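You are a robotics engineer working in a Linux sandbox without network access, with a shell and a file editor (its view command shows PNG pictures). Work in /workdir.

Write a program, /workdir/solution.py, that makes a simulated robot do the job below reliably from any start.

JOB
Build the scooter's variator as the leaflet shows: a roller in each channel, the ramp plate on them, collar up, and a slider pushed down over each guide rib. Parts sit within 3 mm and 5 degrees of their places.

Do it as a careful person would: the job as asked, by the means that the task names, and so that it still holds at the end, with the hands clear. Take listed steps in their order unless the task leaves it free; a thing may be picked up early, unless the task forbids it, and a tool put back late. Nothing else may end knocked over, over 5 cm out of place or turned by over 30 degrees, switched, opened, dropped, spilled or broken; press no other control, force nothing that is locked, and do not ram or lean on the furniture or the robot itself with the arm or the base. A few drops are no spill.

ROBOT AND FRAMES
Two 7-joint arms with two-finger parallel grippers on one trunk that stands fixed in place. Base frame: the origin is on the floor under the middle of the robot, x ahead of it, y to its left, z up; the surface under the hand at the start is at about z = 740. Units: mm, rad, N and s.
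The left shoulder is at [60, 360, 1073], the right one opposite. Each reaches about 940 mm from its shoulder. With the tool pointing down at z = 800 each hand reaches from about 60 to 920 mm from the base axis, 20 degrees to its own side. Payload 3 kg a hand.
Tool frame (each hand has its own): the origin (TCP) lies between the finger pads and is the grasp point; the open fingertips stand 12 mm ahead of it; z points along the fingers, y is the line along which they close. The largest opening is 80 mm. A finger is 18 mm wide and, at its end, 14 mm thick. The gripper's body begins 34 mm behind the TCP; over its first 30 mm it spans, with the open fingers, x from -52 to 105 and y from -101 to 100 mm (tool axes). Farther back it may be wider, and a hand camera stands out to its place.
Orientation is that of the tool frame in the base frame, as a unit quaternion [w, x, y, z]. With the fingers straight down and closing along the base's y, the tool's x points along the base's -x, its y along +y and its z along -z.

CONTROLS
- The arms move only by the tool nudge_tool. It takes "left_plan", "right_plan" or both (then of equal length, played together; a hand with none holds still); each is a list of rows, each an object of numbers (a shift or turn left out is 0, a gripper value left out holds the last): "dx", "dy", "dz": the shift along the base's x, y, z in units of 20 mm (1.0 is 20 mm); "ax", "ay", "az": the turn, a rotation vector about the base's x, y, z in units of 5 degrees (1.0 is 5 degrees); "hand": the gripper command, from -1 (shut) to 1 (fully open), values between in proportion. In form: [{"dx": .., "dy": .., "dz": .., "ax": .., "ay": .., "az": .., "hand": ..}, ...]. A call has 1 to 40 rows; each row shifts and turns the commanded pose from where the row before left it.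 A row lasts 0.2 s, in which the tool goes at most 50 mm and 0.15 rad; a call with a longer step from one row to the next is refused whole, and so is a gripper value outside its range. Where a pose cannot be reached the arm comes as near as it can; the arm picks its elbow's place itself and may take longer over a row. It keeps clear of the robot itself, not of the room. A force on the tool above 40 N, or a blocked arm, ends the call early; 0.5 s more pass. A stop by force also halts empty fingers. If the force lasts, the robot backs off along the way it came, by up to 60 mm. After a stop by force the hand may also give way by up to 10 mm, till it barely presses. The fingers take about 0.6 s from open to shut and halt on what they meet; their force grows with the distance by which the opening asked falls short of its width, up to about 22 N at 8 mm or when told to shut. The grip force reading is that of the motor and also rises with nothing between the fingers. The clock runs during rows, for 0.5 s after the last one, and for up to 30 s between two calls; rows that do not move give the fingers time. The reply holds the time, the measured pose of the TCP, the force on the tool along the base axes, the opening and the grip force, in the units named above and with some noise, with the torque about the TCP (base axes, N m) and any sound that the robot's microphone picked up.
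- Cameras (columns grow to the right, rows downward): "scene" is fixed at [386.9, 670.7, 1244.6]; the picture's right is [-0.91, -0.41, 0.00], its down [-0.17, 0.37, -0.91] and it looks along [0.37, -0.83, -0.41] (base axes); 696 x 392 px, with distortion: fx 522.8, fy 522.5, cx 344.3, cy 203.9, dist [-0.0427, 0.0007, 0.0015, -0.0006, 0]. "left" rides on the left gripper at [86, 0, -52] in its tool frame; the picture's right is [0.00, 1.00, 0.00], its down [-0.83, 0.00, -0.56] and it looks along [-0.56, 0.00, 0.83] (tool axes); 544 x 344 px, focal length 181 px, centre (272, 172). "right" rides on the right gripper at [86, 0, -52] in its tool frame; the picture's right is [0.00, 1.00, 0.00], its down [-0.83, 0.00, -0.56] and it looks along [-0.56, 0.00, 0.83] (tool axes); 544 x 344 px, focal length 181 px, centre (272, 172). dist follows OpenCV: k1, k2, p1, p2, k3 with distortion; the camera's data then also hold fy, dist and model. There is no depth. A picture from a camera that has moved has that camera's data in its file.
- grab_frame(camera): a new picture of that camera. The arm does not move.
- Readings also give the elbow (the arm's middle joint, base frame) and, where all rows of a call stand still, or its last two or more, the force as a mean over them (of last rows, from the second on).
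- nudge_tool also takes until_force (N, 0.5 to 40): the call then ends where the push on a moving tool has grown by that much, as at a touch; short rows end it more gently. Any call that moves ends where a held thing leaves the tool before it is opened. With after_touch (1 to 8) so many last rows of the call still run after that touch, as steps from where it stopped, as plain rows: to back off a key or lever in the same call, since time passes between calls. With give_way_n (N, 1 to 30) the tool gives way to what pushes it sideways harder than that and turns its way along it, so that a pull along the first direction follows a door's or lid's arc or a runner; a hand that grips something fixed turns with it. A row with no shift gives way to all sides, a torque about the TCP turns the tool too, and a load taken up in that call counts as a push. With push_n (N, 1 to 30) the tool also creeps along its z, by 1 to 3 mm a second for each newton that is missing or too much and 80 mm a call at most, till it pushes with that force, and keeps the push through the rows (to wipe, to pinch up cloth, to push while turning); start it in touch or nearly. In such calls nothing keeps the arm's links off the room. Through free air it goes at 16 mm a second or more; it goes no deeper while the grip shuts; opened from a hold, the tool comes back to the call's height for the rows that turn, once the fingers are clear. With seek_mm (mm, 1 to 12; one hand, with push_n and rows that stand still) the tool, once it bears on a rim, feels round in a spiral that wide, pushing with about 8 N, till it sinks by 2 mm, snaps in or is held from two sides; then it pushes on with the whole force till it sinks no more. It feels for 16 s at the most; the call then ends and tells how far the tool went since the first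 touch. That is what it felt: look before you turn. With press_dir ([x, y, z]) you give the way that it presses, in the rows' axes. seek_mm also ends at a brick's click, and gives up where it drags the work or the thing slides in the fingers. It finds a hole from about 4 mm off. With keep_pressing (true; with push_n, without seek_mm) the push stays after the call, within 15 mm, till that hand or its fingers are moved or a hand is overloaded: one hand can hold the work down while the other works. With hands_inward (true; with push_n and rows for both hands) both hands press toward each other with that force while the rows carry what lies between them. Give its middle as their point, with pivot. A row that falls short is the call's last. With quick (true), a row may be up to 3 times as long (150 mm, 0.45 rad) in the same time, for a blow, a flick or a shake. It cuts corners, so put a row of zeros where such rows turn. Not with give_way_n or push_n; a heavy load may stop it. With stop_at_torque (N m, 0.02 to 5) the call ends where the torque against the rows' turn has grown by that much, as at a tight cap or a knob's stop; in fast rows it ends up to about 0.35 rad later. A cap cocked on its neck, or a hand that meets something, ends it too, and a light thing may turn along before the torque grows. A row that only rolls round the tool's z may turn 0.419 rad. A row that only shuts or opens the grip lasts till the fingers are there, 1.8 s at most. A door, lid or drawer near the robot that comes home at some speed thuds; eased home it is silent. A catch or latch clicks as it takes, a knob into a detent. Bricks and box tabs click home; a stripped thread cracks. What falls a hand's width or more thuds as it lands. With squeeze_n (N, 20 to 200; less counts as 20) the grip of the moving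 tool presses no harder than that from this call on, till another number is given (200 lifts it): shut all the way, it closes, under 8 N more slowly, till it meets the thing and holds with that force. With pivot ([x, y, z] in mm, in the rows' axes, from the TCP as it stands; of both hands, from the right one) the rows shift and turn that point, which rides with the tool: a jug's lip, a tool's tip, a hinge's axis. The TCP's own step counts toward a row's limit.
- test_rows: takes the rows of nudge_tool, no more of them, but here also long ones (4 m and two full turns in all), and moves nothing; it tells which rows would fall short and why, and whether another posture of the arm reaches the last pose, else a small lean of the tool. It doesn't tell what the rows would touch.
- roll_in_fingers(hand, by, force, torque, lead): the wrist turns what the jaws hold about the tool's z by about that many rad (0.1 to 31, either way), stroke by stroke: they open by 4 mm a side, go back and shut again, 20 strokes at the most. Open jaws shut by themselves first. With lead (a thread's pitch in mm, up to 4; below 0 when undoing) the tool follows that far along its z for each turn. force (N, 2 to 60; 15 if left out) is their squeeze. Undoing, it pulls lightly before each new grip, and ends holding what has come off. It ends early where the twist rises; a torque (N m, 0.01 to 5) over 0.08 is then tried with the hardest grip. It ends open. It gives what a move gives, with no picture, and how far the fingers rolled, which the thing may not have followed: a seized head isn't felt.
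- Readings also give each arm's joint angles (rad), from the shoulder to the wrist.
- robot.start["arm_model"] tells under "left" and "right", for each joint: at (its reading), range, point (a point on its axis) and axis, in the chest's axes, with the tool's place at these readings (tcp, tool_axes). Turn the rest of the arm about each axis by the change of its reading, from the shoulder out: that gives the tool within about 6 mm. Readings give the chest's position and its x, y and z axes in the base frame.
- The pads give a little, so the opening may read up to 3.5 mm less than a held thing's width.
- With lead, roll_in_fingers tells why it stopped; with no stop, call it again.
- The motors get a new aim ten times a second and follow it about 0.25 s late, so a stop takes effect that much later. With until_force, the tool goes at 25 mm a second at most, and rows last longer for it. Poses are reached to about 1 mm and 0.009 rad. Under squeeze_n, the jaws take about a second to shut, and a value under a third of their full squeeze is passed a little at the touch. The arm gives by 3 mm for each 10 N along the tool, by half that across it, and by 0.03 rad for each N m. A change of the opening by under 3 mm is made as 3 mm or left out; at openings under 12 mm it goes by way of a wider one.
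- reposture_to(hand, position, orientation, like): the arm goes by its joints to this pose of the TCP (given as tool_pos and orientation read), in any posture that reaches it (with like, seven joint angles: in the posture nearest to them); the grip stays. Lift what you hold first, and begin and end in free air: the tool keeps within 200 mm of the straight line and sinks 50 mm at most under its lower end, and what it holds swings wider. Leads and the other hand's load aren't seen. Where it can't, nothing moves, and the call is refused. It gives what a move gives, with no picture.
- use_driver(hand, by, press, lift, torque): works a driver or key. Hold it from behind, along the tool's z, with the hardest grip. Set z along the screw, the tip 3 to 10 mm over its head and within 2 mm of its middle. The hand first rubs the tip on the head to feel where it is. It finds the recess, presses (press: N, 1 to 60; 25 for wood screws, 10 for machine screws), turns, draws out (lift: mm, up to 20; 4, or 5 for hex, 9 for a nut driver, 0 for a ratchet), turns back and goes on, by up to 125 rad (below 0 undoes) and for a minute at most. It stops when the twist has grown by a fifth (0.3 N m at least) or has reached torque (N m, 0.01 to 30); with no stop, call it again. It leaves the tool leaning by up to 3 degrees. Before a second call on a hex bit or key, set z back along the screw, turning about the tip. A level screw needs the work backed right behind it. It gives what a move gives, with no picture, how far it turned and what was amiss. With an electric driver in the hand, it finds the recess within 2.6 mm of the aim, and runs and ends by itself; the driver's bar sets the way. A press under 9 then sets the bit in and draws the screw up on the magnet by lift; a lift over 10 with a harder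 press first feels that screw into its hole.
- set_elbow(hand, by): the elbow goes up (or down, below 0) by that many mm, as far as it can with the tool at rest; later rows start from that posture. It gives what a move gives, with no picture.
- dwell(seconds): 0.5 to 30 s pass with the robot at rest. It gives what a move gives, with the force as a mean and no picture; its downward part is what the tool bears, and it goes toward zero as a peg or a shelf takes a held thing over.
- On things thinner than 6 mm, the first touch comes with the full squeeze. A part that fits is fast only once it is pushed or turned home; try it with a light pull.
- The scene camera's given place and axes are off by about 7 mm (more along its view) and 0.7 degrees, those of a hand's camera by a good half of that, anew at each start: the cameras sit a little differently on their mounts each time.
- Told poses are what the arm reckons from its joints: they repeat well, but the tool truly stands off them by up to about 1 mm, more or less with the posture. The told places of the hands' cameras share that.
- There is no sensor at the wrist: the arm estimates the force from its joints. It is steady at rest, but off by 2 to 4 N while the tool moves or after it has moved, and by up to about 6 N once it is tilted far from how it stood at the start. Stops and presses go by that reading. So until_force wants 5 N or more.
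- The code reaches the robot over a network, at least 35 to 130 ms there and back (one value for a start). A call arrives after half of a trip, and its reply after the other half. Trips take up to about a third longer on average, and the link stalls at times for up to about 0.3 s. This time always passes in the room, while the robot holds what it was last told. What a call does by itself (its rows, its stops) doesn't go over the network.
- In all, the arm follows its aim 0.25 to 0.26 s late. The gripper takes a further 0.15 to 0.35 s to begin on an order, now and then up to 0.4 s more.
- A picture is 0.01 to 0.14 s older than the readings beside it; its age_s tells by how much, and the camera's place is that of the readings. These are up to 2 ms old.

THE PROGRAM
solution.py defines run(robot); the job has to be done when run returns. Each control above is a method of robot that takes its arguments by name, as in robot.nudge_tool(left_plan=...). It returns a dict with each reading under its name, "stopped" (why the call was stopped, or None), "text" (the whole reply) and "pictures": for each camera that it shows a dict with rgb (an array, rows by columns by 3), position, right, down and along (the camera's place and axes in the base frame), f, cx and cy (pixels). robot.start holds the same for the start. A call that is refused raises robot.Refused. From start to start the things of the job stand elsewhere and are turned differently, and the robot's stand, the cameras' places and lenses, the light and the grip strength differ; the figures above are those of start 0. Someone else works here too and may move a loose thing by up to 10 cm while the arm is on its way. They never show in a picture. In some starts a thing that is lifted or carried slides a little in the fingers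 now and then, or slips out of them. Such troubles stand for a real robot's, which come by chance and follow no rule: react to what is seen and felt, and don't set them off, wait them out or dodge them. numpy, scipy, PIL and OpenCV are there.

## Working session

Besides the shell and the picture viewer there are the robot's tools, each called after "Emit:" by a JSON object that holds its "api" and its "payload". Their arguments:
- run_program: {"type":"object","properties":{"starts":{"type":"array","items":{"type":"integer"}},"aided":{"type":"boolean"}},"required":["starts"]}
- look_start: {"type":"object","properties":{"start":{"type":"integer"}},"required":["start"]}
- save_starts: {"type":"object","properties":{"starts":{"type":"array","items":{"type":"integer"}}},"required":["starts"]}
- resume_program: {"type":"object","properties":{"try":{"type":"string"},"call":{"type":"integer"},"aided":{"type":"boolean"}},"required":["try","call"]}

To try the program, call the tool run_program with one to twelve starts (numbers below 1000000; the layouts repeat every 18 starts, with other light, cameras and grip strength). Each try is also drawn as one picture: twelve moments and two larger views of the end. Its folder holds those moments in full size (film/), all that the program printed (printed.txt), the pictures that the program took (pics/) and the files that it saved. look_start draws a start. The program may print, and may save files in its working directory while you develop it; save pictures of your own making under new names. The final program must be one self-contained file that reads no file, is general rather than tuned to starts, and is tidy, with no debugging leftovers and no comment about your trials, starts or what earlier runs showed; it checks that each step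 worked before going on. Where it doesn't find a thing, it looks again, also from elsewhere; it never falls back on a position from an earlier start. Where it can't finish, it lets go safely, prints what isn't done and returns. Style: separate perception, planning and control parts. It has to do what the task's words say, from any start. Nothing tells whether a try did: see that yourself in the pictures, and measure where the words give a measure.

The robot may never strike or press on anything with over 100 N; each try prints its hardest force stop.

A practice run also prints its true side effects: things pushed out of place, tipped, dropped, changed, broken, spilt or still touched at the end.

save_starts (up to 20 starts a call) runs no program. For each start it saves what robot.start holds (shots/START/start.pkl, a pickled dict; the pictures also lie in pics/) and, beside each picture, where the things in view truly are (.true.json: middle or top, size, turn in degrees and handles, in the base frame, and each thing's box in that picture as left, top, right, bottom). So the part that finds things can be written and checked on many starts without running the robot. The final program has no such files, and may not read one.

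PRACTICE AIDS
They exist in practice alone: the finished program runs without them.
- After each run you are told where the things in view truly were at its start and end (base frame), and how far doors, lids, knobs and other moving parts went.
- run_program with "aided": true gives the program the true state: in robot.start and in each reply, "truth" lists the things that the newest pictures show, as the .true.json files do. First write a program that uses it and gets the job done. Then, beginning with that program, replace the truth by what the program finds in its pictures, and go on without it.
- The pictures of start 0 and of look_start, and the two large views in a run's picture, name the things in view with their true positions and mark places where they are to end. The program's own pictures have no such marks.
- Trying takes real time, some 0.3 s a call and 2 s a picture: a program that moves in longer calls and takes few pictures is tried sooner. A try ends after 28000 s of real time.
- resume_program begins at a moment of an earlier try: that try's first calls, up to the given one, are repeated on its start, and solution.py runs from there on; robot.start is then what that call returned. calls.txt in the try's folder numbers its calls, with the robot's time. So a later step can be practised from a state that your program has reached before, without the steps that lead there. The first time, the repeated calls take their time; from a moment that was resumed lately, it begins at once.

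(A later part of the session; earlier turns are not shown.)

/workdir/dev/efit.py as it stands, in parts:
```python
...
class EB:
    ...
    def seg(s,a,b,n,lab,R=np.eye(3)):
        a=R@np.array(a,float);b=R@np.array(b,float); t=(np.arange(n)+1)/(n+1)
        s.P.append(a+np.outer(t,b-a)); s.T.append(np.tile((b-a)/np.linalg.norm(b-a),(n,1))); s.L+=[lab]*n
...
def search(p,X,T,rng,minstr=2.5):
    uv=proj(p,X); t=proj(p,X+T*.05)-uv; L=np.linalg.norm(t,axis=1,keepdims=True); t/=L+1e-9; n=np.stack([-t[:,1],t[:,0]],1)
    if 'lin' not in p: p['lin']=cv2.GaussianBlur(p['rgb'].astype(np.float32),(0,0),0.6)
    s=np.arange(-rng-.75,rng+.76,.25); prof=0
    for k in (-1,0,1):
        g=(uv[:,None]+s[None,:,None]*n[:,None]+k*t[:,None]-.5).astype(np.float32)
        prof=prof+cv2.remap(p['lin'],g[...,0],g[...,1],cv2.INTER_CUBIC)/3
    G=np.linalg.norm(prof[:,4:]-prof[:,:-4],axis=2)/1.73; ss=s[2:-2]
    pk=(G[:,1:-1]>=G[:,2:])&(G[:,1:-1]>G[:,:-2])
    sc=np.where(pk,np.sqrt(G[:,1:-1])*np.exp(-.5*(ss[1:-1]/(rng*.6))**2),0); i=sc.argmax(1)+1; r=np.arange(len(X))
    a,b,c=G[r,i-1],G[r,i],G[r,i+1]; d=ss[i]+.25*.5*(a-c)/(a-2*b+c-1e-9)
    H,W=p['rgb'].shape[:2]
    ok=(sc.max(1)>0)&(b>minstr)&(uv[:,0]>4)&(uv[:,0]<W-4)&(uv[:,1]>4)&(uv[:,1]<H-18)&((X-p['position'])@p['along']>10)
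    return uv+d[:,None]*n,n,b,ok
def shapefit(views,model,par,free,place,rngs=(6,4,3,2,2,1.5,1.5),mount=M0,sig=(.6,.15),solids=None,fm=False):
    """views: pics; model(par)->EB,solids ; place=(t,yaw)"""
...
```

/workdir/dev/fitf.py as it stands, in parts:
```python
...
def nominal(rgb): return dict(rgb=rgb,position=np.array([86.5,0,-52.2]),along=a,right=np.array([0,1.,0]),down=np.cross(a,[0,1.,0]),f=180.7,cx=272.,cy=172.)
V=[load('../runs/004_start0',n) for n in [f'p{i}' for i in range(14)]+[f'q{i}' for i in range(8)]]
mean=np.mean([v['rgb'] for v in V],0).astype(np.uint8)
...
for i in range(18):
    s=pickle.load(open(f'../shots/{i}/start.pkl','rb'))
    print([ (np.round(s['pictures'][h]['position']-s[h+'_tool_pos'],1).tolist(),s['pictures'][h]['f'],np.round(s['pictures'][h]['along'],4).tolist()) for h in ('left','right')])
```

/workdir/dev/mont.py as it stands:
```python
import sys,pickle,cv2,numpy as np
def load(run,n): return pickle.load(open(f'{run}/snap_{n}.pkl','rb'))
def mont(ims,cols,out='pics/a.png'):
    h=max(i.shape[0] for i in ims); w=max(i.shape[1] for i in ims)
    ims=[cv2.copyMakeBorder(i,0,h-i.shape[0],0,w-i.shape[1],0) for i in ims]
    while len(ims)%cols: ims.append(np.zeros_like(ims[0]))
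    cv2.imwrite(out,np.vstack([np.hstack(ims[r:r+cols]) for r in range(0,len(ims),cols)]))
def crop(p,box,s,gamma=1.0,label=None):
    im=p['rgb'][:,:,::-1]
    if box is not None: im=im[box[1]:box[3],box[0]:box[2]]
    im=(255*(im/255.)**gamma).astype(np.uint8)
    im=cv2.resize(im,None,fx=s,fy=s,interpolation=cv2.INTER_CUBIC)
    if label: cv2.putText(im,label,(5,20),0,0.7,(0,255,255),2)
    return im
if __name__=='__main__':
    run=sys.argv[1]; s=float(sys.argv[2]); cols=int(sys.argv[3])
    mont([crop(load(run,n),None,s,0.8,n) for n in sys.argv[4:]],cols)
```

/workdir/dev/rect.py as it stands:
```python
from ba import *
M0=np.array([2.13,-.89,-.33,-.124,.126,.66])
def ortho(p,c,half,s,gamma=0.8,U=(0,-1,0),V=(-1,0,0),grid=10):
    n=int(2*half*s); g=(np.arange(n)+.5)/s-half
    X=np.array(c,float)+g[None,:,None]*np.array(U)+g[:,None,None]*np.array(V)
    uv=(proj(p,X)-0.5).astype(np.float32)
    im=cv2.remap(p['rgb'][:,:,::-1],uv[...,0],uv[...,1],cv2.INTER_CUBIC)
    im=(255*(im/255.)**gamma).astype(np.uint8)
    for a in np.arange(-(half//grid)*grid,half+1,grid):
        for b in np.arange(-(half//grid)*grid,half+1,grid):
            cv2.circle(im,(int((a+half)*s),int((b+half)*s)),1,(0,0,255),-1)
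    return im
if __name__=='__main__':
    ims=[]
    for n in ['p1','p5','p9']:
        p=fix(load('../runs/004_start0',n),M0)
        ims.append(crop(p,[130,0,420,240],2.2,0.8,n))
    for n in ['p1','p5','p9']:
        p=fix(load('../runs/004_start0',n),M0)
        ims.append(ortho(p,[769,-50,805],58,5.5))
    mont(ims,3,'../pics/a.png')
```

```bash
cd /workdir/dev; cat > fitf2.py <<'EOF'
from efit import *
M1=np.array([2.25,-.3,-1.6,.05,.17,.58])
a=np.array([-.5622,0,.8270]); 
def nominal(rgb): return dict(rgb=rgb,position=np.array([86.4,0,-52.4]),along=a,right=np.array([0,1.,0]),down=np.cross(a,[0,1.,0]),f=180.7,cx=272.,cy=172.)
LINES={'tip':[(8.3,0.5,9.4),(8.3,13.5,9.4)],'shell':[(8.5,14.2,9.),(8.7,14.3,-5.5)],'padside':[(8.5,9.7,9.),(8.7,9.4,-5.4)],'padfar':[(-8.7,0.4,-5.6),(-8.7,8.5,-5.6)],
'arm':[(8.9,15.05,-6.4),(10.4,25.35,-23.4)],'root':[(10.4,25.35,-23.4),(10.4,25.2,-33.7)],'inner':[(-8.7,8.55,-5.8),(-10.2,17,-20.9)],'crease':[(8.9,8.5,-6.2),(10.4,17.2,-23.2)],
'b0':[(-10.4,16.5,-21.5),(-10.4,11.9,-24.5)],'b1':[(-10.4,11.9,-24.5),(-10.4,11.8,-28.5)],'bt':[(10.4,16.5,-23.3),(10.4,12.7,-23.3)],'bc':[(10.4,12.7,-23.3),(10.4,11.4,-33.7)]}
par={}
for k,(p0,p1) in LINES.items():
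    par[k+'0']=0;par[k+'1']=0
def lines(q):
    out={}
    for k,(p0,p1) in LINES.items():
        p0=np.array(p0);p1=np.array(p1); n=np.cross([1,0,0],p1-p0); n/=np.linalg.norm(n)
        out[k]=(p0+n*q[k+'0'],p1+n*q[k+'1'])
    return out
def model(q,sol):
    e=EB()
    for k,(p0,p1) in lines(q).items():
        for s in (-1,1):
            e.seg((p0+[0,40,0])*[1,s,1],(p1+[0,40,0])*[1,s,1],int(np.linalg.norm(p1-p0)/2)+1,k)
    return e,[]
V=[load('../runs/004_start0',n) for n in [f'p{i}' for i in range(14)]+[f'q{i}' for i in range(8)]]
print(np.mean([p['pose'][1].T@p['along'] for p in V],0),np.mean([p['pose'][1].T@p['right'] for p in V],0))
import efit
src=open('efit.py').read().replace("uv[:,1]<H-18","uv[:,1]<H-16")
W=[nominal(v['rgb']) for v in V]
par,dv,m=shapefit(W,model,par,list(par),(np.zeros(3),np.eye(3)),rngs=(3,2,2,1.5,1.5),mount=M1+[0,0,.2,0,0,0],sig=(.01,.002))
for k,v in lines(par).items(): print(k,np.round(v,2).tolist())
par,dv,m=shapefit(W,model,par,[],(np.zeros(3),np.eye(3)),rngs=(8,6,4,3,2,2,1.5,1.5),mount=np.zeros(6),sig=(4,.5))
print(np.round(dv.mean(0),2),np.round(dv.std(0),2))
W=[nominal(pickle.load(open(f'../shots/{i}/start.pkl','rb'))['pictures'][h]['rgb']) for i in range(18) for h in ('left','right')]
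par,dv,m=shapefit(W,model,par,[],(np.zeros(3),np.eye(3)),rngs=(12,10,8,6,4,3,2,2,1.5,1.5),mount=np.zeros(6),sig=(4,.5))
print(np.round(dv.mean(0),2),np.round(dv.std(0),2)); print(np.round(dv,1).tolist())
EOF
python3 fitf2.py
```

```text
[-5.63275110e-01 -4.43741568e-04  8.26273439e-01] [-1.19301905e-04  9.99998429e-01  4.53040148e-04]
{'tip0': 0.1, 'tip1': 0.31, 'shell0': 0.25, 'shell1': 0.23, 'padside0': -0.1, 'padside1': 0.04, 'padfar0': -0.05, 'padfar1': -0.48, 'arm0': 0.54, 'arm1': 0.15, 'root0': -0.08, 'root1': 0.03, 'inner0': -0.82, 'inner1': -0.49, 'crease0': -0.51, 'crease1': 0.29, 'b00': 0.14, 'b01': -0.17, 'b10': -0.28, 'b11': -0.1, 'bt0': 0.05, 'bt1': 0.04, 'bc0': -1.11, 'bc1': 0.03}
med 0.14718037087466937 mount [ 2.25 -0.3  -1.4   0.05  0.17  0.58]
{'arm': (437, 0.21), 'b0': (131, 0.31), 'b1': (66, 0.23), 'bc': (228, 0.14), 'bt': (88, 0.15), 'crease': (425, 0.11), 'inner': (388, 0.17), 'padfar': (219, 0.12), 'padside': (352, 0.1), 'root': (239, 0.23), 'shell': (349, 0.21), 'tip': (305, 0.09)}
tip [[8.3, 0.5, 9.5], [8.3, 13.5, 9.71]]
shell [[8.5, 14.45, 9.0], [8.7, 14.53, -5.5]]
padside [[8.5, 9.6, 9.0], [8.7, 9.44, -5.4]]
padfar [[-8.7, 0.4, -5.65], [-8.7, 8.5, -6.08]]
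arm [[8.9, 15.51, -6.12], [10.4, 25.48, -23.32]]
root [[10.4, 25.27, -23.4], [10.4, 25.23, -33.7]]
inner [[-8.7, 7.83, -6.2], [-10.2, 16.57, -21.14]]
crease [[8.9, 8.05, -6.43], [10.4, 17.46, -23.07]]
b0 [[-10.4, 16.57, -21.61], [-10.4, 11.81, -24.36]]
b1 [[-10.4, 11.62, -24.49], [-10.4, 11.7, -28.5]]
bt [[10.4, 16.5, -23.35], [10.4, 12.7, -23.34]]
bc [[10.4, 11.6, -23.16], [10.4, 11.43, -33.7]]
{}
med 0.13199513685689246 mount [0. 0. 0. 0. 0. 0.]
{'arm': (437, 0.17), 'b0': (130, 0.23), 'b1': (66, 0.26), 'bc': (229, 0.14), 'bt': (88, 0.12), 'crease': (425, 0.09), 'inner': (387, 0.18), 'padfar': (219, 0.09), 'padside': (352, 0.11), 'root': (239, 0.13), 'shell': (349, 0.14), 'tip': (304, 0.11)}
[ 2.18 -0.34 -1.38  0.02  0.18  0.57] [0.24 0.15 0.08 0.11 0.11 0.05]
{}
med 0.16595519242156692 mount [0. 0. 0. 0. 0. 0.]
{'arm': (690, 0.14), 'b0': (142, 0.44), 'b1': (55, 0.26), 'bc': (262, 0.11), 'bt': (116, 0.1), 'crease': (651, 0.12), 'inner': (512, 0.25), 'padfar': (307, 0.2), 'padside': (496, 0.15), 'root': (274, 0.13), 'shell': (512, 0.18), 'tip': (431, 0.21)}
[-0.09 -0.4   0.29  0.08 -0.14 -0.06] [1.74 1.43 3.2  0.33 0.33 0.6 ]
[[0.5, 1.1, 1.2, 0.4, -0.3, -0.0], [2.3, -0.1, -1.5, 0.1, 0.2, 0.6], [-0.1, -0.9, 0.2, 0.2, -0.2, 0.2], [-1.4, -1.0, -4.1, 0.3, -0.3, 0.3], [-2.7, -0.1, -3.7, -0.3, 0.2, 0.8], [-0.5, -3.2, 4.2, 0.4, 0.5, 0.9], [-0.1, -1.7, 2.5, 0.3, -0.9, -1.0], [0.7, -0.7, -5.4, 0.2, 0.1, -0.9], [1.1, -3.2, 0.4, -0.1, -0.2, -0.2], [0.8, -0.9, 1.1, 0.4, -0.2, -0.0], [-1.2, 0.7, 4.3, -0.3, -0.5, -1.5], [1.7, -2.4, 3.5, 0.1, -0.2, 0.1], [-3.7, 0.0, -1.0, 0.2, 0.1, 0.3], [0.7, 0.1, 3.3, 0.2, 0.6, 0.1], [0.8, 1.3, -0.3, -0.1, 0.2, 0.1], [2.7, 1.6, -6.1, 0.2, -0.4, 0.1], [-4.2, 0.7, -2.0, -0.4, -0.2, 0.2], [0.0, 1.7, -1.9, 0.2, -0.4, 0.3], [-0.1, -0.0, -0.4, 0.1, -0.3, 0.0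], [2.0, -1.2, 0.8, 0.2, -0.3, 0.1], [0.1, 0.5, 6.9, 0.5, -0.2, 0.4], [1.2, -0.9, -0.1, 0.4, -0.5, -0.3], [1.8, -0.9, 4.2, -0.0, -1.2, -1.5], [-0.4, -1.2, 3.8, 0.4, 0.0, 0.0], [-1.6, -2.5, 3.1, -0.1, -0.1, -0.1], [-1.1, 0.4, 2.8, -0.0, 0.3, 0.1], [1.4, 0.2, 0.9, -0.3, -0.2, 0.2], [1.5, 1.0, 1.4, -0.1, 0.1, 0.1], [0.0, -0.0, 5.5, -1.0, -0.3, -1.3], [-1.8, 0.9, -4.9, -0.1, -0.2, 0.0], [2.0, -2.2, -2.8, 0.0, -0.1, 0.6], [0.1, -2.2, -1.9, -0.1, 0.2, 0.2], [-3.4, 0.3, -2.3, 0.3, -0.2, 0.0], [-3.3, -2.6, -2.8, -0.5, -0.3, -1.4], [-0.4, 0.6, -2.2, 0.7, 0.0, 0.1], [1.4, 2.6, 3.6, 0.5, -0.1, 0.2]]
```

```bash
mkdir -p /workdir/src; cd /workdir/src; cat > 00_head.py <<'EOF'
"""Builds a scooter's variator: six rollers, the ramp plate and three guide sliders.

The file has five parts: the shapes of things, perception, planning, control, and the job.
Lengths are in mm and angles in degrees; a pose is a 4 x 4 matrix in the robot's base frame.
"""
import itertools
from dataclasses import dataclass

import cv2
import numpy as np
from scipy.spatial import ConvexHull
from scipy.spatial.transform import Rotation

SIDES = ("left", "right")
UP = np.array([0.0, 0.0, 1.0])


class Setback(Exception):
    """A step did not work; the job takes stock and tries again."""


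def turn(axis, degrees):
    """The pose that turns about "x", "y" or "z"."""
    out = np.eye(4)
    out[:3, :3] = Rotation.from_euler(axis, degrees, degrees=True).as_matrix()
    return out


def shift(x=0.0, y=0.0, z=0.0):
    out = np.eye(4)
    out[:3, 3] = x, y, z
    return out


def inverse(pose):
    out = np.zeros_like(pose)
    out[..., :3, :3] = np.swapaxes(pose[..., :3, :3], -1, -2)
    out[..., :3, 3] = -np.einsum("...ji,...j->...i", pose[..., :3, :3], pose[..., :3, 3])
    out[..., 3, 3] = 1
    return out


def apply(pose, points):
    return np.asarray(points, float) @ pose[:3, :3].T + pose[:3, 3]


def moved_to(pose, position):
    out = pose.copy()
    out[:3, 3] = position
    return out


def twisted(pose, rotation_vector):
    """The pose turned about its own origin by a rotation vector (rad, base axes)."""
    out = pose.copy()
    out[:3, :3] = Rotation.from_rotvec(rotation_vector).as_matrix() @ pose[:3, :3]
    return out


def rotation_between(start, end):
    return Rotation.from_matrix(end[:3, :3] @ start[:3, :3].T).as_rotvec()


def unit(vectors):
    return vectors / (np.linalg.norm(vectors, axis=-1, keepdims=True) + 1e-12)


def angle_between(a, b):
    return np.degrees(np.arccos(np.clip(unit(a) @ unit(b), -1, 1)))


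def yaw_of(pose):
    return np.degrees(np.arctan2(pose[1, 0], pose[0, 0]))


def wrapped(angle, period=360.0):
    return (angle + period / 2) % period - period / 2


def apart(a, b):
    """The level distance between two points."""
    return float(np.hypot(a[0] - b[0], a[1] - b[1]))
EOF
cat > 10_shapes.py <<'EOF'


# --------------------------------------------------------------------------------------
# Shapes
# --------------------------------------------------------------------------------------

def ring_points(radius, z, count=24, start=0.0, end=360.0):
    angles = np.radians(np.linspace(start, end, count, endpoint=end - start < 360))
    return np.stack([radius * np.cos(angles), radius * np.sin(angles), np.full(count, z)], 1)


def box_corners(xs, ys, zs):
    return np.array(list(itertools.product(xs, ys, zs)), float)


class Shape:
    """A thing's edges, as sample points with directions, and its bulk, as convex solids."""

    def __init__(self, spacing):
        self.spacing = spacing
        self.points, self.directions, self.lengths = np.zeros((0, 3)), np.zeros((0, 3)), np.zeros(0)
        self.corners, self.planes = [], []

    def _add(self, points, directions, length):
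        self.points = np.vstack([self.points, points])
        self.directions = np.vstack([self.directions, directions])
        self.lengths = np.append(self.lengths, np.full(len(points), length / len(points)))

    def add_lines(self, *corners, at=np.eye(4)):
        corners = apply(at, corners)
        for a, b in zip(corners, corners[1:]):
            length = np.linalg.norm(b - a)
            count = max(1, round(length / self.spacing))
            self._add(a + np.outer((np.arange(count) + 0.7) / (count + 0.4), b - a),
                      np.tile(unit(b - a), (count, 1)), length)

    def add_arc(self, radius, z, start=0.0, end=360.0, at=np.eye(4)):
        length = radius * np.radians(end - start)
        points = ring_points(radius, z, max(3, round(length / self.spacing)), start, end)
        self._add(apply(at, points), unit(np.cross(UP, points)) @ at[:3, :3].T, length)

    def add_solid(self, corners, at=np.eye(4)):
        corners = apply(at, corners)
        self.corners.append(corners)
        self.planes.append(np.unique(np.round(ConvexHull(corners).equations, 5), axis=0))

    def add_cylinder(self, radius, bottom, top, at=np.eye(4)):
        self.add_solid(np.vstack([ring_points(radius, bottom), ring_points(radius, top)]), at)

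    def edges(self, eye):
        return self.points, self.directions, self.lengths

    def blocks(self, points, eye, skin=0.25):
        """Which lines of sight, from the eye to these points, pass through the bulk."""
        blocked = np.zeros(len(points), bool)
        for planes in self.planes:
            depth = points @ planes[:, :3].T + planes[:, 3] + skin
            slope = (eye - points) @ planes[:, :3].T + 1e-9
            crossing = -depth / slope
            blocked |= np.where(slope < 0, crossing, 0).max(1) < np.where(slope > 0, crossing, 1).min(1)
        return blocked


class RollerShape(Shape):
    """A cylinder along y, whose outline depends on where it is seen from."""

    def __init__(self):
        super().__init__(1.8)
        lying = turn("x", 90)
        for end in (-ROLLER_LENGTH / 2, ROLLER_LENGTH / 2):
            self.add_arc(ROLLER_RADIUS, end, at=lying)
            self.add_arc(ROLLER_CORE, end, at=lying)
        self.add_cylinder(ROLLER_RADIUS, -ROLLER_LENGTH / 2, ROLLER_LENGTH / 2, lying)

    def edges(self, eye):
        flank = np.arctan2(eye[2], eye[0]) + np.array([-1, 1]) * np.arccos(
            min(1.0, ROLLER_RADIUS / (np.hypot(eye[0], eye[2]) + 1e-6)))
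        points = [(ROLLER_RADIUS * np.cos(a), y, ROLLER_RADIUS * np.sin(a))
                  for a in flank for y in np.linspace(-5.4, 5.4, 7)]
        return (np.vstack([self.points, points]), np.vstack([self.directions, [(0, 1, 0)] * 14]),
                np.append(self.lengths, [2.0] * 14))


# The pulley's origin is on its axis, level with the board; its ribs are at 0, 120 and 240 degrees.
CHANNEL_FLOOR, CHANNEL_TOP, CHANNEL_HALF_WIDTH = 34.7, 43.55, 7.7
HUB_TOP, RIM_TOP, POST_TOP, RIB_TOP = 49.4, 55.0, 66.0, 67.0
PULLEY_RADIUS, RIM_INSIDE, RIM_OUTSIDE = 54.2, 46.1, 50.05
ROLLER_RADIUS, ROLLER_LENGTH, ROLLER_CORE = 9.0, 14.0, 6.2
PLATE_RADIUS, PLATE_THICKNESS, COLLAR_RADIUS, COLLAR_TOP = 45.1, 3.0, 14.05, 14.6
BOARD_SIZE, BOARD_THICKNESS = (540.0, 300.0), 14.0
CRADLE_HEIGHT, PLATE_STAND_HEIGHT = 14.0, 10.0
PLATE_SEAT = CHANNEL_FLOOR + 2 * ROLLER_RADIUS
ROLLER_SEATS = [turn("z", a) @ shift(26.4, 0, CHANNEL_FLOOR + ROLLER_RADIUS) for a in range(30, 360, 60)]
SLIDER_SEATS = [turn("z", a) @ shift(38.3, 0, PLATE_SEAT + PLATE_THICKNESS) for a in (0, 120, 240)]


def pulley_shape():
    shape = Shape(3.0)
    for radius, z in ((RIM_OUTSIDE, RIM_TOP), (RIM_INSIDE, RIM_TOP), (PULLEY_RADIUS, 32.8),
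                      (16.9, HUB_TOP), (12.75, HUB_TOP), (5.0, POST_TOP), (7.0, POST_TOP - 2.1)):
        shape.add_arc(radius, z)
    shape.add_cylinder(PULLEY_RADIUS, 30, 32.8)
    shape.add_cylinder(RIM_OUTSIDE, 22, CHANNEL_FLOOR)
    shape.add_cylinder(16.9, 22, HUB_TOP)
    shape.add_solid(np.vstack([ring_points(7, 40), ring_points(7, POST_TOP - 2.1), ring_points(5, POST_TOP)]))
    for start in range(0, 360, 15):
        shape.add_solid(np.vstack([ring_points(r, z, 2, start - 1, start + 16)
                                   for r in (RIM_INSIDE + 0.3, RIM_OUTSIDE) for z in (30, RIM_TOP)]))
    for angle in range(30, 360, 60):
        at, half = turn("z", angle), CHANNEL_HALF_WIDTH
        for y in (-half, half):
            shape.add_lines((17, y, CHANNEL_TOP), (38, y, CHANNEL_TOP), at=at)
            shape.add_lines((17, y, CHANNEL_FLOOR), (30.15, y, CHANNEL_FLOOR), (45.5, y, 47.6), at=at)
        shape.add_lines((30.15, -half, CHANNEL_FLOOR), (30.15, half, CHANNEL_FLOOR), at=at)
        shape.add_arc(RIM_INSIDE, 48.0, angle - 7, angle + 7)
        shape.add_arc(RIM_INSIDE, CHANNEL_TOP, angle + 13, angle + 47)
        shape.add_solid(box_corners((30.15, 46), (-half, half), [CHANNEL_FLOOR]).tolist()
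                        + [(46, -half, 48), (46, half, 48)], at)
        shape.add_solid([(x, y, z) for x, y in ((2 * half, 0), (45.7, -17.5), (45.7, 17.5))
                         for z in (30, CHANNEL_TOP)], turn("z", angle + 30))
    for angle in (0, 120, 240):
        at = turn("z", angle)
        for s in (-1, 1):
            shape.add_lines((39.1, 2.05 * s, CHANNEL_TOP), (39.1, 2.05 * s, 61.5), (39.1, 0.68 * s, RIB_TOP),
                            (47.1, 0.68 * s, RIB_TOP), (47.1, 2.05 * s, 61.5), (47.1, 2.05 * s, RIM_TOP), at=at)
        shape.add_solid(np.vstack([box_corners((39.1, 47.1), (-2.05, 2.05), (40, 61.5)),
                                   box_corners((39.1, 47.1), (-0.68, 0.68), [RIB_TOP])]), at)
    return shape


def plate_shape():
    """The origin is in the middle of the underside; the notches are at 0, 120 and 240 degrees."""
    shape, top = Shape(2.0), PLATE_THICKNESS
    for radius, z in ((COLLAR_RADIUS, COLLAR_TOP), (7.5, COLLAR_TOP), (COLLAR_RADIUS, 4.4)):
        shape.add_arc(radius, z)
    shape.add_cylinder(COLLAR_RADIUS, 0, COLLAR_TOP)
    for angle in (0, 120, 240):
        at = turn("z", angle)
        shape.add_arc(PLATE_RADIUS, top, angle + 11, angle + 109)
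        shape.add_lines((44.4, -6.65, top), (33.45, -6.65, top), (33.45, 6.65, top), (44.4, 6.65, top), at=at)
        shape.add_solid(box_corners((0, 33.45), (-7.5, 7.5), (0, top)), at)
        shape.add_solid(np.vstack([np.vstack([ring_points(PLATE_RADIUS, z, 12, 8.5, 111.5), (3.84, 6.65, z)])
                                   for z in (0, top)]), at)
    return shape


def slider_shape():
    """The origin is in the middle; the wide head is up and the slot opens toward x."""
    def outline(back, half, z):
        return [(back, -half, z), (6, -half, z), (6, -2.5, z), (0.2, -2.5, z),
                (0.2, 2.5, z), (6, 2.5, z), (6, half, z), (back, half, z), (back, -half, z)]

    shape = Shape(1.5)
    top, neck = outline(-6, 8.45, 8.5), outline(-6, 8.45, -0.1)
    foot, ankle, sole = outline(-4, 6, -0.1), outline(-4, 6, -6.1), outline(-2.5, 4.3, -8.5)
    shape.add_lines(*top)
    shape.add_lines(*sole)
    shape.add_lines(neck[6], neck[7], neck[0], neck[1])
    for i in (1, 6):
        shape.add_lines(neck[i], foot[i])
    for i in (0, 1, 6, 7):
        shape.add_lines(top[i], neck[i])
        shape.add_lines(foot[i], ankle[i], sole[i])
    for i in (2, 3, 4, 5):
        shape.add_lines(top[i], sole[i])
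    shape.add_solid(box_corners((-6, 0.2), (-8.45, 8.45), (-0.1, 8.5)))
    shape.add_solid(np.vstack([box_corners((-4, 0.2), (-6, 6), (-6.1, 8)),
                               box_corners((-2.5, 0.2), (-4.3, 4.3), [-8.5])]))
    for s in (-1, 1):
        shape.add_solid(box_corners((-6, 6), (2.5 * s, 8.45 * s), (-0.1, 8.5)))
        shape.add_solid(np.vstack([box_corners((-4, 6), (2.5 * s, 6 * s), (-6.1, 8)),
                                   box_corners((-2.5, 6), (2.5 * s, 4.3 * s), [-8.5])]))
    return shape


def board_shape():
    """The origin is in the middle of the top face."""
    shape, (x, y) = Shape(10.0), np.array(BOARD_SIZE) / 2
    shape.add_lines((-x, -y, 0), (x, -y, 0), (x, y, 0), (-x, y, 0), (-x, -y, 0))
    shape.add_solid(box_corners((-x, x), (-y, y), (-BOARD_THICKNESS, 0)))
    return shape


def cradle_shape():
    """The block that a roller rests on, in the frame of that roller."""
    shape = Shape(2.0)
    shape.add_solid(box_corners((-9.5, 9.5), (-5, 5), (-CRADLE_HEIGHT, -6)))
    return shape


FINGER_LINES = (((8.3, 0.5, 9.5), (8.3, 13.5, 9.71)), ((8.5, 14.45, 9.0), (8.7, 14.53, -5.5)),
                ((8.5, 9.6, 9.0), (8.7, 9.44, -5.4)), ((-8.7, 0.4, -5.65), (-8.7, 8.5, -6.08)),
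                ((8.9, 15.51, -6.12), (10.4, 25.48, -23.32), (10.4, 25.23, -33.7)),
                ((-8.7, 7.83, -6.2), (-10.2, 16.57, -21.14), (-10.4, 11.7, -24.4), (-10.4, 11.7, -28.5)),
                ((8.9, 8.05, -6.43), (10.4, 17.46, -23.07)),
                ((10.4, 16.5, -23.35), (10.4, 11.6, -23.3), (10.4, 11.43, -33.7)))


def finger_shape(gap):
    """Both fingers, in the tool frame."""
    shape = Shape(2.0)
    for s in (-1, 1):
        at = shift(y=s * gap / 2) @ np.diag([1.0, s, 1, 1])
        for line in FINGER_LINES:
            shape.add_lines(*line, at=at)
        shape.add_solid(np.vstack([box_corners((-8.8, 8.8), (0, 14.6), (-6, 9.5)),
                                   box_corners((-6, 6), (0, 14.6), [12])]), at)
        shape.add_solid(np.vstack([box_corners((-9, 9), (8, 15.5), [-6]),
                                   box_corners((-10.5, 10.5), (11.5, 25.5), (-23, -40))]), at)
    return shape


PULLEY, PLATE, ROLLER, SLIDER = pulley_shape(), plate_shape(), RollerShape(), slider_shape()
BOARD, CRADLE = board_shape(), cradle_shape()

# The ways a part can rest on a level surface: its turn, and the height of its origin.
SLIDER_RESTS = [shift(z=8.5), shift(z=6) @ turn("y", -90), shift(z=6) @ turn("y", 90),
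                shift(z=8.5) @ turn("x", 90), shift(z=8.5) @ turn("x", -90), shift(z=8.5) @ turn("x", 180)]
ROLLER_RESTS = [shift(z=ROLLER_RADIUS), shift(z=ROLLER_LENGTH / 2) @ turn("x", 90)]
EOF
cat > 20_vision.py <<'EOF'


# --------------------------------------------------------------------------------------
# Perception: cameras and the fitting of shapes to pictures
# --------------------------------------------------------------------------------------

NOMINAL_MOUNT = shift(86.4, 0, -52.4) @ turn("y", -34.27) @ turn("z", 90)
HAND_ROW = 326
FIXED = 1e-3


class View:
    """A picture of a hand camera, with the tool's pose and the opening at that moment."""

    def __init__(self, picture, tool, gap, mount):
        self.rgb = np.asarray(picture["rgb"])
        self.smooth = cv2.GaussianBlur(self.rgb.astype(np.float32), (0, 0), 0.6)
        self.focal, self.centre = picture["f"], np.array([picture["cx"], picture["cy"]])
        self.tool, self.gap, self.mount = tool, gap, mount
        self.fingers = finger_shape(gap)

    @property
    def camera(self):
        return self.tool @ self.mount

    @property
    def eye(self):
        return self.camera[:3, 3]

    def project(self, points):
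        local = apply(inverse(self.camera), points)
        return self.centre + self.focal * local[..., :2] / np.maximum(local[..., 2:], 1e-3)

    def rays(self, pixels):
        flat = (np.asarray(pixels, float) - self.centre) / self.focal
        return np.concatenate([flat, np.ones_like(flat[..., :1])], -1) @ self.camera[:3, :3].T

    def on_level(self, pixels, z):
        """Where the rays through these pixels meet the height z."""
        rays = self.rays(pixels)
        return self.eye + rays * (z - self.eye[2]) / np.minimum(rays[..., 2:], -1e-6)

    def inside(self, pixels, border=3):
        return ((pixels[..., 0] > border) & (pixels[..., 0] < self.rgb.shape[1] - border)
                & (pixels[..., 1] > border) & (pixels[..., 1] < HAND_ROW))

    def hidden(self, points, blockers):
        """Which points lie outside the picture, or behind the fingers or a (shape, pose) of blockers."""
        out = ~self.inside(self.project(points))
        for shape, pose in [(self.fingers, self.tool), *blockers]:
            back = inverse(pose)
            out |= shape.blocks(apply(back, points), apply(back, self.eye), skin=-0.6)
        return out

    def cover(self, things, grow=0):
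        """The pixels that these (shape, pose) pairs fill."""
        mask = np.zeros(self.rgb.shape[:2], np.uint8)
        for shape, pose in things:
            for corners in shape.corners:
                corners = apply(pose, corners)
                if ((corners - self.eye) @ self.camera[:3, 2]).min() > 5:
                    outline = cv2.convexHull(np.int32((self.project(corners) - 0.5) * 16))
                    cv2.fillConvexPoly(mask, outline, 1, shift=4)
        return cv2.dilate(mask, np.ones((2 * grow + 1,) * 2, np.uint8)) > 0

    def clear(self, things=(), grow=2):
        """The pixels that show neither the hand nor these things."""
        mask = ~self.cover([(self.fingers, self.tool), *things], grow)
        mask[HAND_ROW:] = False
        return mask


def sample(image, pixels, interpolation=cv2.INTER_LINEAR):
    pixels = np.clip(pixels - 0.5, -9999, 9999).astype(np.float32)
    return cv2.remap(image, pixels[..., 0], pixels[..., 1], interpolation)


def seen_edges(view, shape, pose, blockers=()):
    """The shape's visible edge points: places, pixels, normals in the picture, lengths in pixels."""
    eye = apply(inverse(pose), view.eye)
    points, directions, lengths = shape.edges(eye)
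    places = apply(pose, points)
    if blockers is None:
        keep = view.inside(view.project(places))
    else:
        keep = ~shape.blocks(points, eye) & ~view.hidden(places, blockers)
    places, directions = places[keep], directions[keep] @ pose[:3, :3].T
    pixels = view.project(places)
    along = (view.project(places + 0.05 * directions) - pixels) / 0.05
    return places, pixels, unit(along[:, ::-1] * [-1, 1]), lengths[keep] * np.linalg.norm(along, axis=1)


def edge_profiles(view, pixels, normals, span):
    """The strength of the colour step along each normal, in quarter pixels."""
    steps = np.arange(-span - 0.75, span + 0.76, 0.25)
    line = pixels[:, None] + steps[:, None] * normals[:, None]
    across = normals[:, None, ::-1] * [-1, 1]
    colours = sum(sample(view.smooth, line + k * across, cv2.INTER_CUBIC) for k in (-0.8, 0, 0.8)) / 3
    return steps[2:-2], np.linalg.norm(colours[:, 4:] - colours[:, :-4], axis=2) / np.sqrt(3)


def nearest_edges(view, pixels, normals, span):
    """How far along each normal the likeliest edge lies, and how much to trust it (0 to 1)."""
    steps, strength = edge_profiles(view, pixels, normals, span)
    middle = strength[:, 1:-1]
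    peaks = (middle >= strength[:, 2:]) & (middle > strength[:, :-2])
    merit = peaks * np.sqrt(middle) * np.exp(-0.5 * (steps[1:-1] / (0.6 * span)) ** 2)
    best, rows = merit.argmax(1) + 1, np.arange(len(pixels))
    before, peak, after = (strength[rows, best + k] for k in (-1, 0, 1))
    fine = np.clip(0.125 * (before - after) / (before - 2 * peak + after - 1e-9), -0.25, 0.25)
    return steps[best] + fine, (merit.max(1) > 0) * np.clip((peak - 2.5) / 9.0, 0, 1)


@dataclass
class Fit:
    pose: np.ndarray
    support: float      # the share of the visible edges that the pictures bear out
    length: float       # the length of those edges in pixels


def fit_shape(shape, guess, views, freedom, spans=(4, 3, 2, 1.5, 1.5), blockers=(), frame=np.eye(4),
              start=None):
    """Moves a shape till its edges lie on those in the pictures.

    freedom tells how far it may well be from the guess: three shifts along, and three turns about,
    the axes of frame. With blockers None, nothing counts as hidden.
    """
    pose = guess if start is None else start
    axes = frame[:3, :3]
    stiffness = 1 / np.r_[freedom[:3], np.radians(freedom[3:])] ** 2
    support = length = 0.0
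    for span in spans:
        slopes, misses, trusts, lengths = [], [], [], []
        for view in views:
            places, pixels, normals, sizes = seen_edges(view, shape, pose, blockers)
            if not len(places):
                continue
            miss, trust = nearest_edges(view, pixels, normals, span)
            camera = view.camera[:3, :3]
            local = np.c_[view.focal * normals, -np.sum(normals * (pixels - view.centre), 1)]
            slope = (local / ((places - view.eye) @ camera[:, 2:])) @ camera.T
            slopes.append(np.c_[slope @ axes, np.cross(places - pose[:3, 3], slope) @ axes])
            misses.append(miss)
            trusts.append(trust)
            lengths.append(sizes)
        if not slopes:
            return Fit(pose, 0.0, 0.0)
        slope, miss, trust, sizes = map(np.concatenate, (slopes, misses, trusts, lengths))
        strayed = np.r_[(pose[:3, 3] - guess[:3, 3]) @ axes, rotation_between(guess, pose) @ axes]
        step = np.zeros(6)
        for _ in range(6):
            weight = trust * np.minimum(sizes / 3, 1) / 0.5 ** 2
            weight = weight / (1 + ((miss - slope @ step) / (0.25 * span)) ** 2)
            step = np.linalg.solve(slope.T @ (slope * weight[:, None]) + np.diag(stiffness),
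                                   slope.T @ (weight * miss) - stiffness * strayed)
        pose = shift(*(axes @ step[:3])) @ twisted(pose, axes @ step[3:])
        length = float(np.sum(sizes * trust * np.exp(-0.5 * ((miss - slope @ step) / 0.6) ** 2)))
        support = length / sizes.sum()
    return Fit(pose, support, length)


def calibrate_mount(views):
    """The camera's true pose in the tool frame, from how the fingers appear at one opening."""
    picture = dict(rgb=np.mean([v.rgb for v in views], 0), f=views[0].focal,
                   cx=views[0].centre[0], cy=views[0].centre[1])
    view = View(picture, np.eye(4), np.mean([v.gap for v in views]), NOMINAL_MOUNT)
    fingers = Shape(2.0)
    fingers.points = apply(inverse(NOMINAL_MOUNT), view.fingers.points)
    fingers.directions = view.fingers.directions @ NOMINAL_MOUNT[:3, :3]
    fingers.lengths = view.fingers.lengths
    fits = [fit_shape(fingers, NOMINAL_MOUNT, [view], (3, 3, 5, 0.5, 0.5, 0.8), (9, 6, 4, 3), None,
                      NOMINAL_MOUNT, NOMINAL_MOUNT @ shift(*offset))
            for offset in itertools.product((-2.5, 2.5), (-2.5, 2.5), (-5, 0, 5))]
    best = fit_shape(fingers, NOMINAL_MOUNT, [view], (3, 3, 5, 0.5, 0.5, 0.8), (3, 2, 1.5, 1.5), None,
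                     NOMINAL_MOUNT, max(fits, key=lambda fit: fit.support).pose)
    return NOMINAL_MOUNT @ inverse(best.pose) @ NOMINAL_MOUNT, best.support
EOF
cd ../dev; cat > lib.py <<'EOF'
import glob,pickle,os,sys,json
_src=''.join(open(f).read() for f in sorted(glob.glob('/workdir/src/[0-8]*.py')))
open('/tmp/_all.py','w').write(_src)
exec(compile(_src,'/tmp/_all.py','exec'))
from mont import mont
def oldview(run,n,mount=None):
    p=pickle.load(open(f'/workdir/runs/{run}/snap_{n}.pkl','rb'))
    C=np.eye(4); C[:3,:3]=Rotation.from_matrix(np.stack([p['right'],p['down'],p['along']],1)).as_matrix()
    T=moved_to(C@inverse(NOMINAL_MOUNT),p['pose'][0])
    return View(p,T,p['gap'],NOMINAL_MOUNT if mount is None else mount)
def show(view,things=(),box=None,s=3,gamma=.7,pad=15,label=None,blockers=(),size=None):
    pts=[seen_edges(view,sh,po,blockers if sh is not view.fingers else None)[1] for sh,po in things]
    al=np.vstack(pts) if pts else np.zeros((0,2))
    if box is None: box=np.r_[np.maximum(al.min(0)-pad,0),al.max(0)+pad].astype(int) if len(al) else [0,0,544,344]
    box=np.array(box)
    im=view.rgb[box[1]:box[3],box[0]:box[2],::-1]
    if size: s=size/max(im.shape[:2])
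    im=cv2.resize((255*(im/255.)**gamma).astype(np.uint8),None,fx=s,fy=s,interpolation=cv2.INTER_CUBIC)
    for a in al: cv2.circle(im,tuple(((a-box[:2])*s).astype(int)),1,(0,0,255),-1)
    if label: cv2.putText(im,str(label),(3,14),0,0.5,(0,255,255),1)
    return im
def ortho(view,c,half,s,gamma=0.7,U=(0,-1,0),V=(-1,0,0),grid=5):
    n=int(2*half*s); g=(np.arange(n)+.5)/s-half
    X=np.array(c,float)+g[None,:,None]*np.array(U)+g[:,None,None]*np.array(V)
    im=sample(view.rgb[:,:,::-1].copy(),view.project(X),cv2.INTER_CUBIC)
    im=(255*(im/255.)**gamma).astype(np.uint8)
    for a in np.arange(-(half//grid)*grid,half+1,grid):
        for b in np.arange(-(half//grid)*grid,half+1,grid):
            cv2.circle(im,(int((a+half)*s),int((b+half)*s)),1,(0,0,255),-1)
    return im
def desc(T):
    return np.round(T[:3,3],2).tolist(),np.round(Rotation.from_matrix(T[:3,:3]).as_euler('ZYX',degrees=True),1).tolist()
EOF
cat > t.py <<'EOF'
from lib import *
import time
print(NOMINAL_MOUNT.round(3))
t=time.time()
V=[oldview('004_start0',f'p{i}') for i in range(14)]
mr,s=calibrate_mount(V[:3]); print(desc(inverse(NOMINAL_MOUNT)@mr),s,time.time()-t)
for v in V:
    v.mount=mr; t=time.time()
    f=fit_shape(PULLEY,shift(769,-50,754)@turn('z',180),[v],(3,3,3,.5,.5,3)); print(desc(f.pose),round(f.support,2),round(time.time()-t,2))
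L=[oldview('002_start0',n) for n in ('p1','p5','s2','r1','a')]
ml,s=calibrate_mount(L); print(desc(inverse(NOMINAL_MOUNT)@ml),s)
for v in L: v.mount=ml
g=oldview('005_start0','g80',ml); r=L[3]
ims=[]
for v,c in ((g,(719,155,768)),(g,(719,100,768)),(r,(719,100,768)),(r,(719,155,768))):
    f=fit_shape(ROLLER,shift(*c)@turn('z',90),[v],(2,2,.5,FIXED,FIXED,3)); print(desc(f.pose),round(f.support,2))
    ims.append(show(v,[(ROLLER,f.pose)],size=400))
ims.append(ortho(g,[712,155,768],20,10,U=(0,1,0),V=(0,0,-1)))
ims.append(ortho(r,[719,145.5,768],20,10,U=(1,0,0),V=(0,0,-1)))
q=oldview('004_start0','q7',mr); q6=oldview('004_start0','q6',mr)
ims.append(show(q,[],[100,100,440,260],size=800)[:,:400]);ims.append(show(q,[],[100,100,440,260],size=800)[:,400:])
mont(ims,4,'../pics/a.png')
EOF
python3 t.py
```

```text
[[  0.     -0.826  -0.563  86.4  ]
 [  1.      0.      0.      0.   ]
 [  0.     -0.563   0.826 -52.4  ]
 [  0.      0.      0.      1.   ]]
([2.29, -0.44, -1.39], [0.6, 0.2, 0.0]) 0.8130771682084529 0.10735869407653809
([769.1, -49.94, 754.58], [180.0, 0.2, 0.0]) 0.74 0.04
([768.63, -49.72, 754.6], [180.0, 0.1, -0.0]) 0.75 0.04
([768.7, -50.19, 754.16], [179.9, 0.0, 0.0]) 0.7 0.04
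([768.88, -50.46, 754.13], [180.0, 0.1, -0.0]) 0.77 0.04
([768.78, -49.84, 754.63], [180.0, -0.0, -0.2]) 0.71 0.04
([768.87, -50.45, 753.74], [179.9, 0.1, 0.0]) 0.72 0.04
([768.99, -49.68, 754.82], [179.9, -0.2, -0.2]) 0.68 0.04
([768.92, -50.8, 754.37], [179.9, 0.1, -0.0]) 0.8 0.04
([768.5, -50.14, 754.22], [179.9, -0.1, 0.0]) 0.66 0.04
([768.7, -50.44, 754.4], [179.9, 0.0, -0.0]) 0.82 0.04
([769.11, -50.39, 754.25], [180.0, 0.1, 0.1]) 0.75 0.03
([768.9, -49.76, 754.31], [180.0, 0.0, -0.0]) 0.76 0.04
([768.98, -50.34, 754.04], [180.0, 0.1, 0.2]) 0.7 0.04
([768.88, -50.19, 754.3], [180.0, 0.0, 0.0]) 0.82 0.04
([4.71, -2.55, 2.88], [0.1, -0.3, 0.0]) 0.8811778141176864
([719.52, 155.12, 768.01], [90.5, 0.0, 0.0]) 0.77
([719.79, 99.68, 768.15], [87.3, 0.0, -0.0]) 0.69
([718.91, 100.42, 767.94], [90.0, -0.0, -0.0]) 0.63
([718.7, 155.45, 768.47], [90.0, 0.0, -0.0]) 0.62
```

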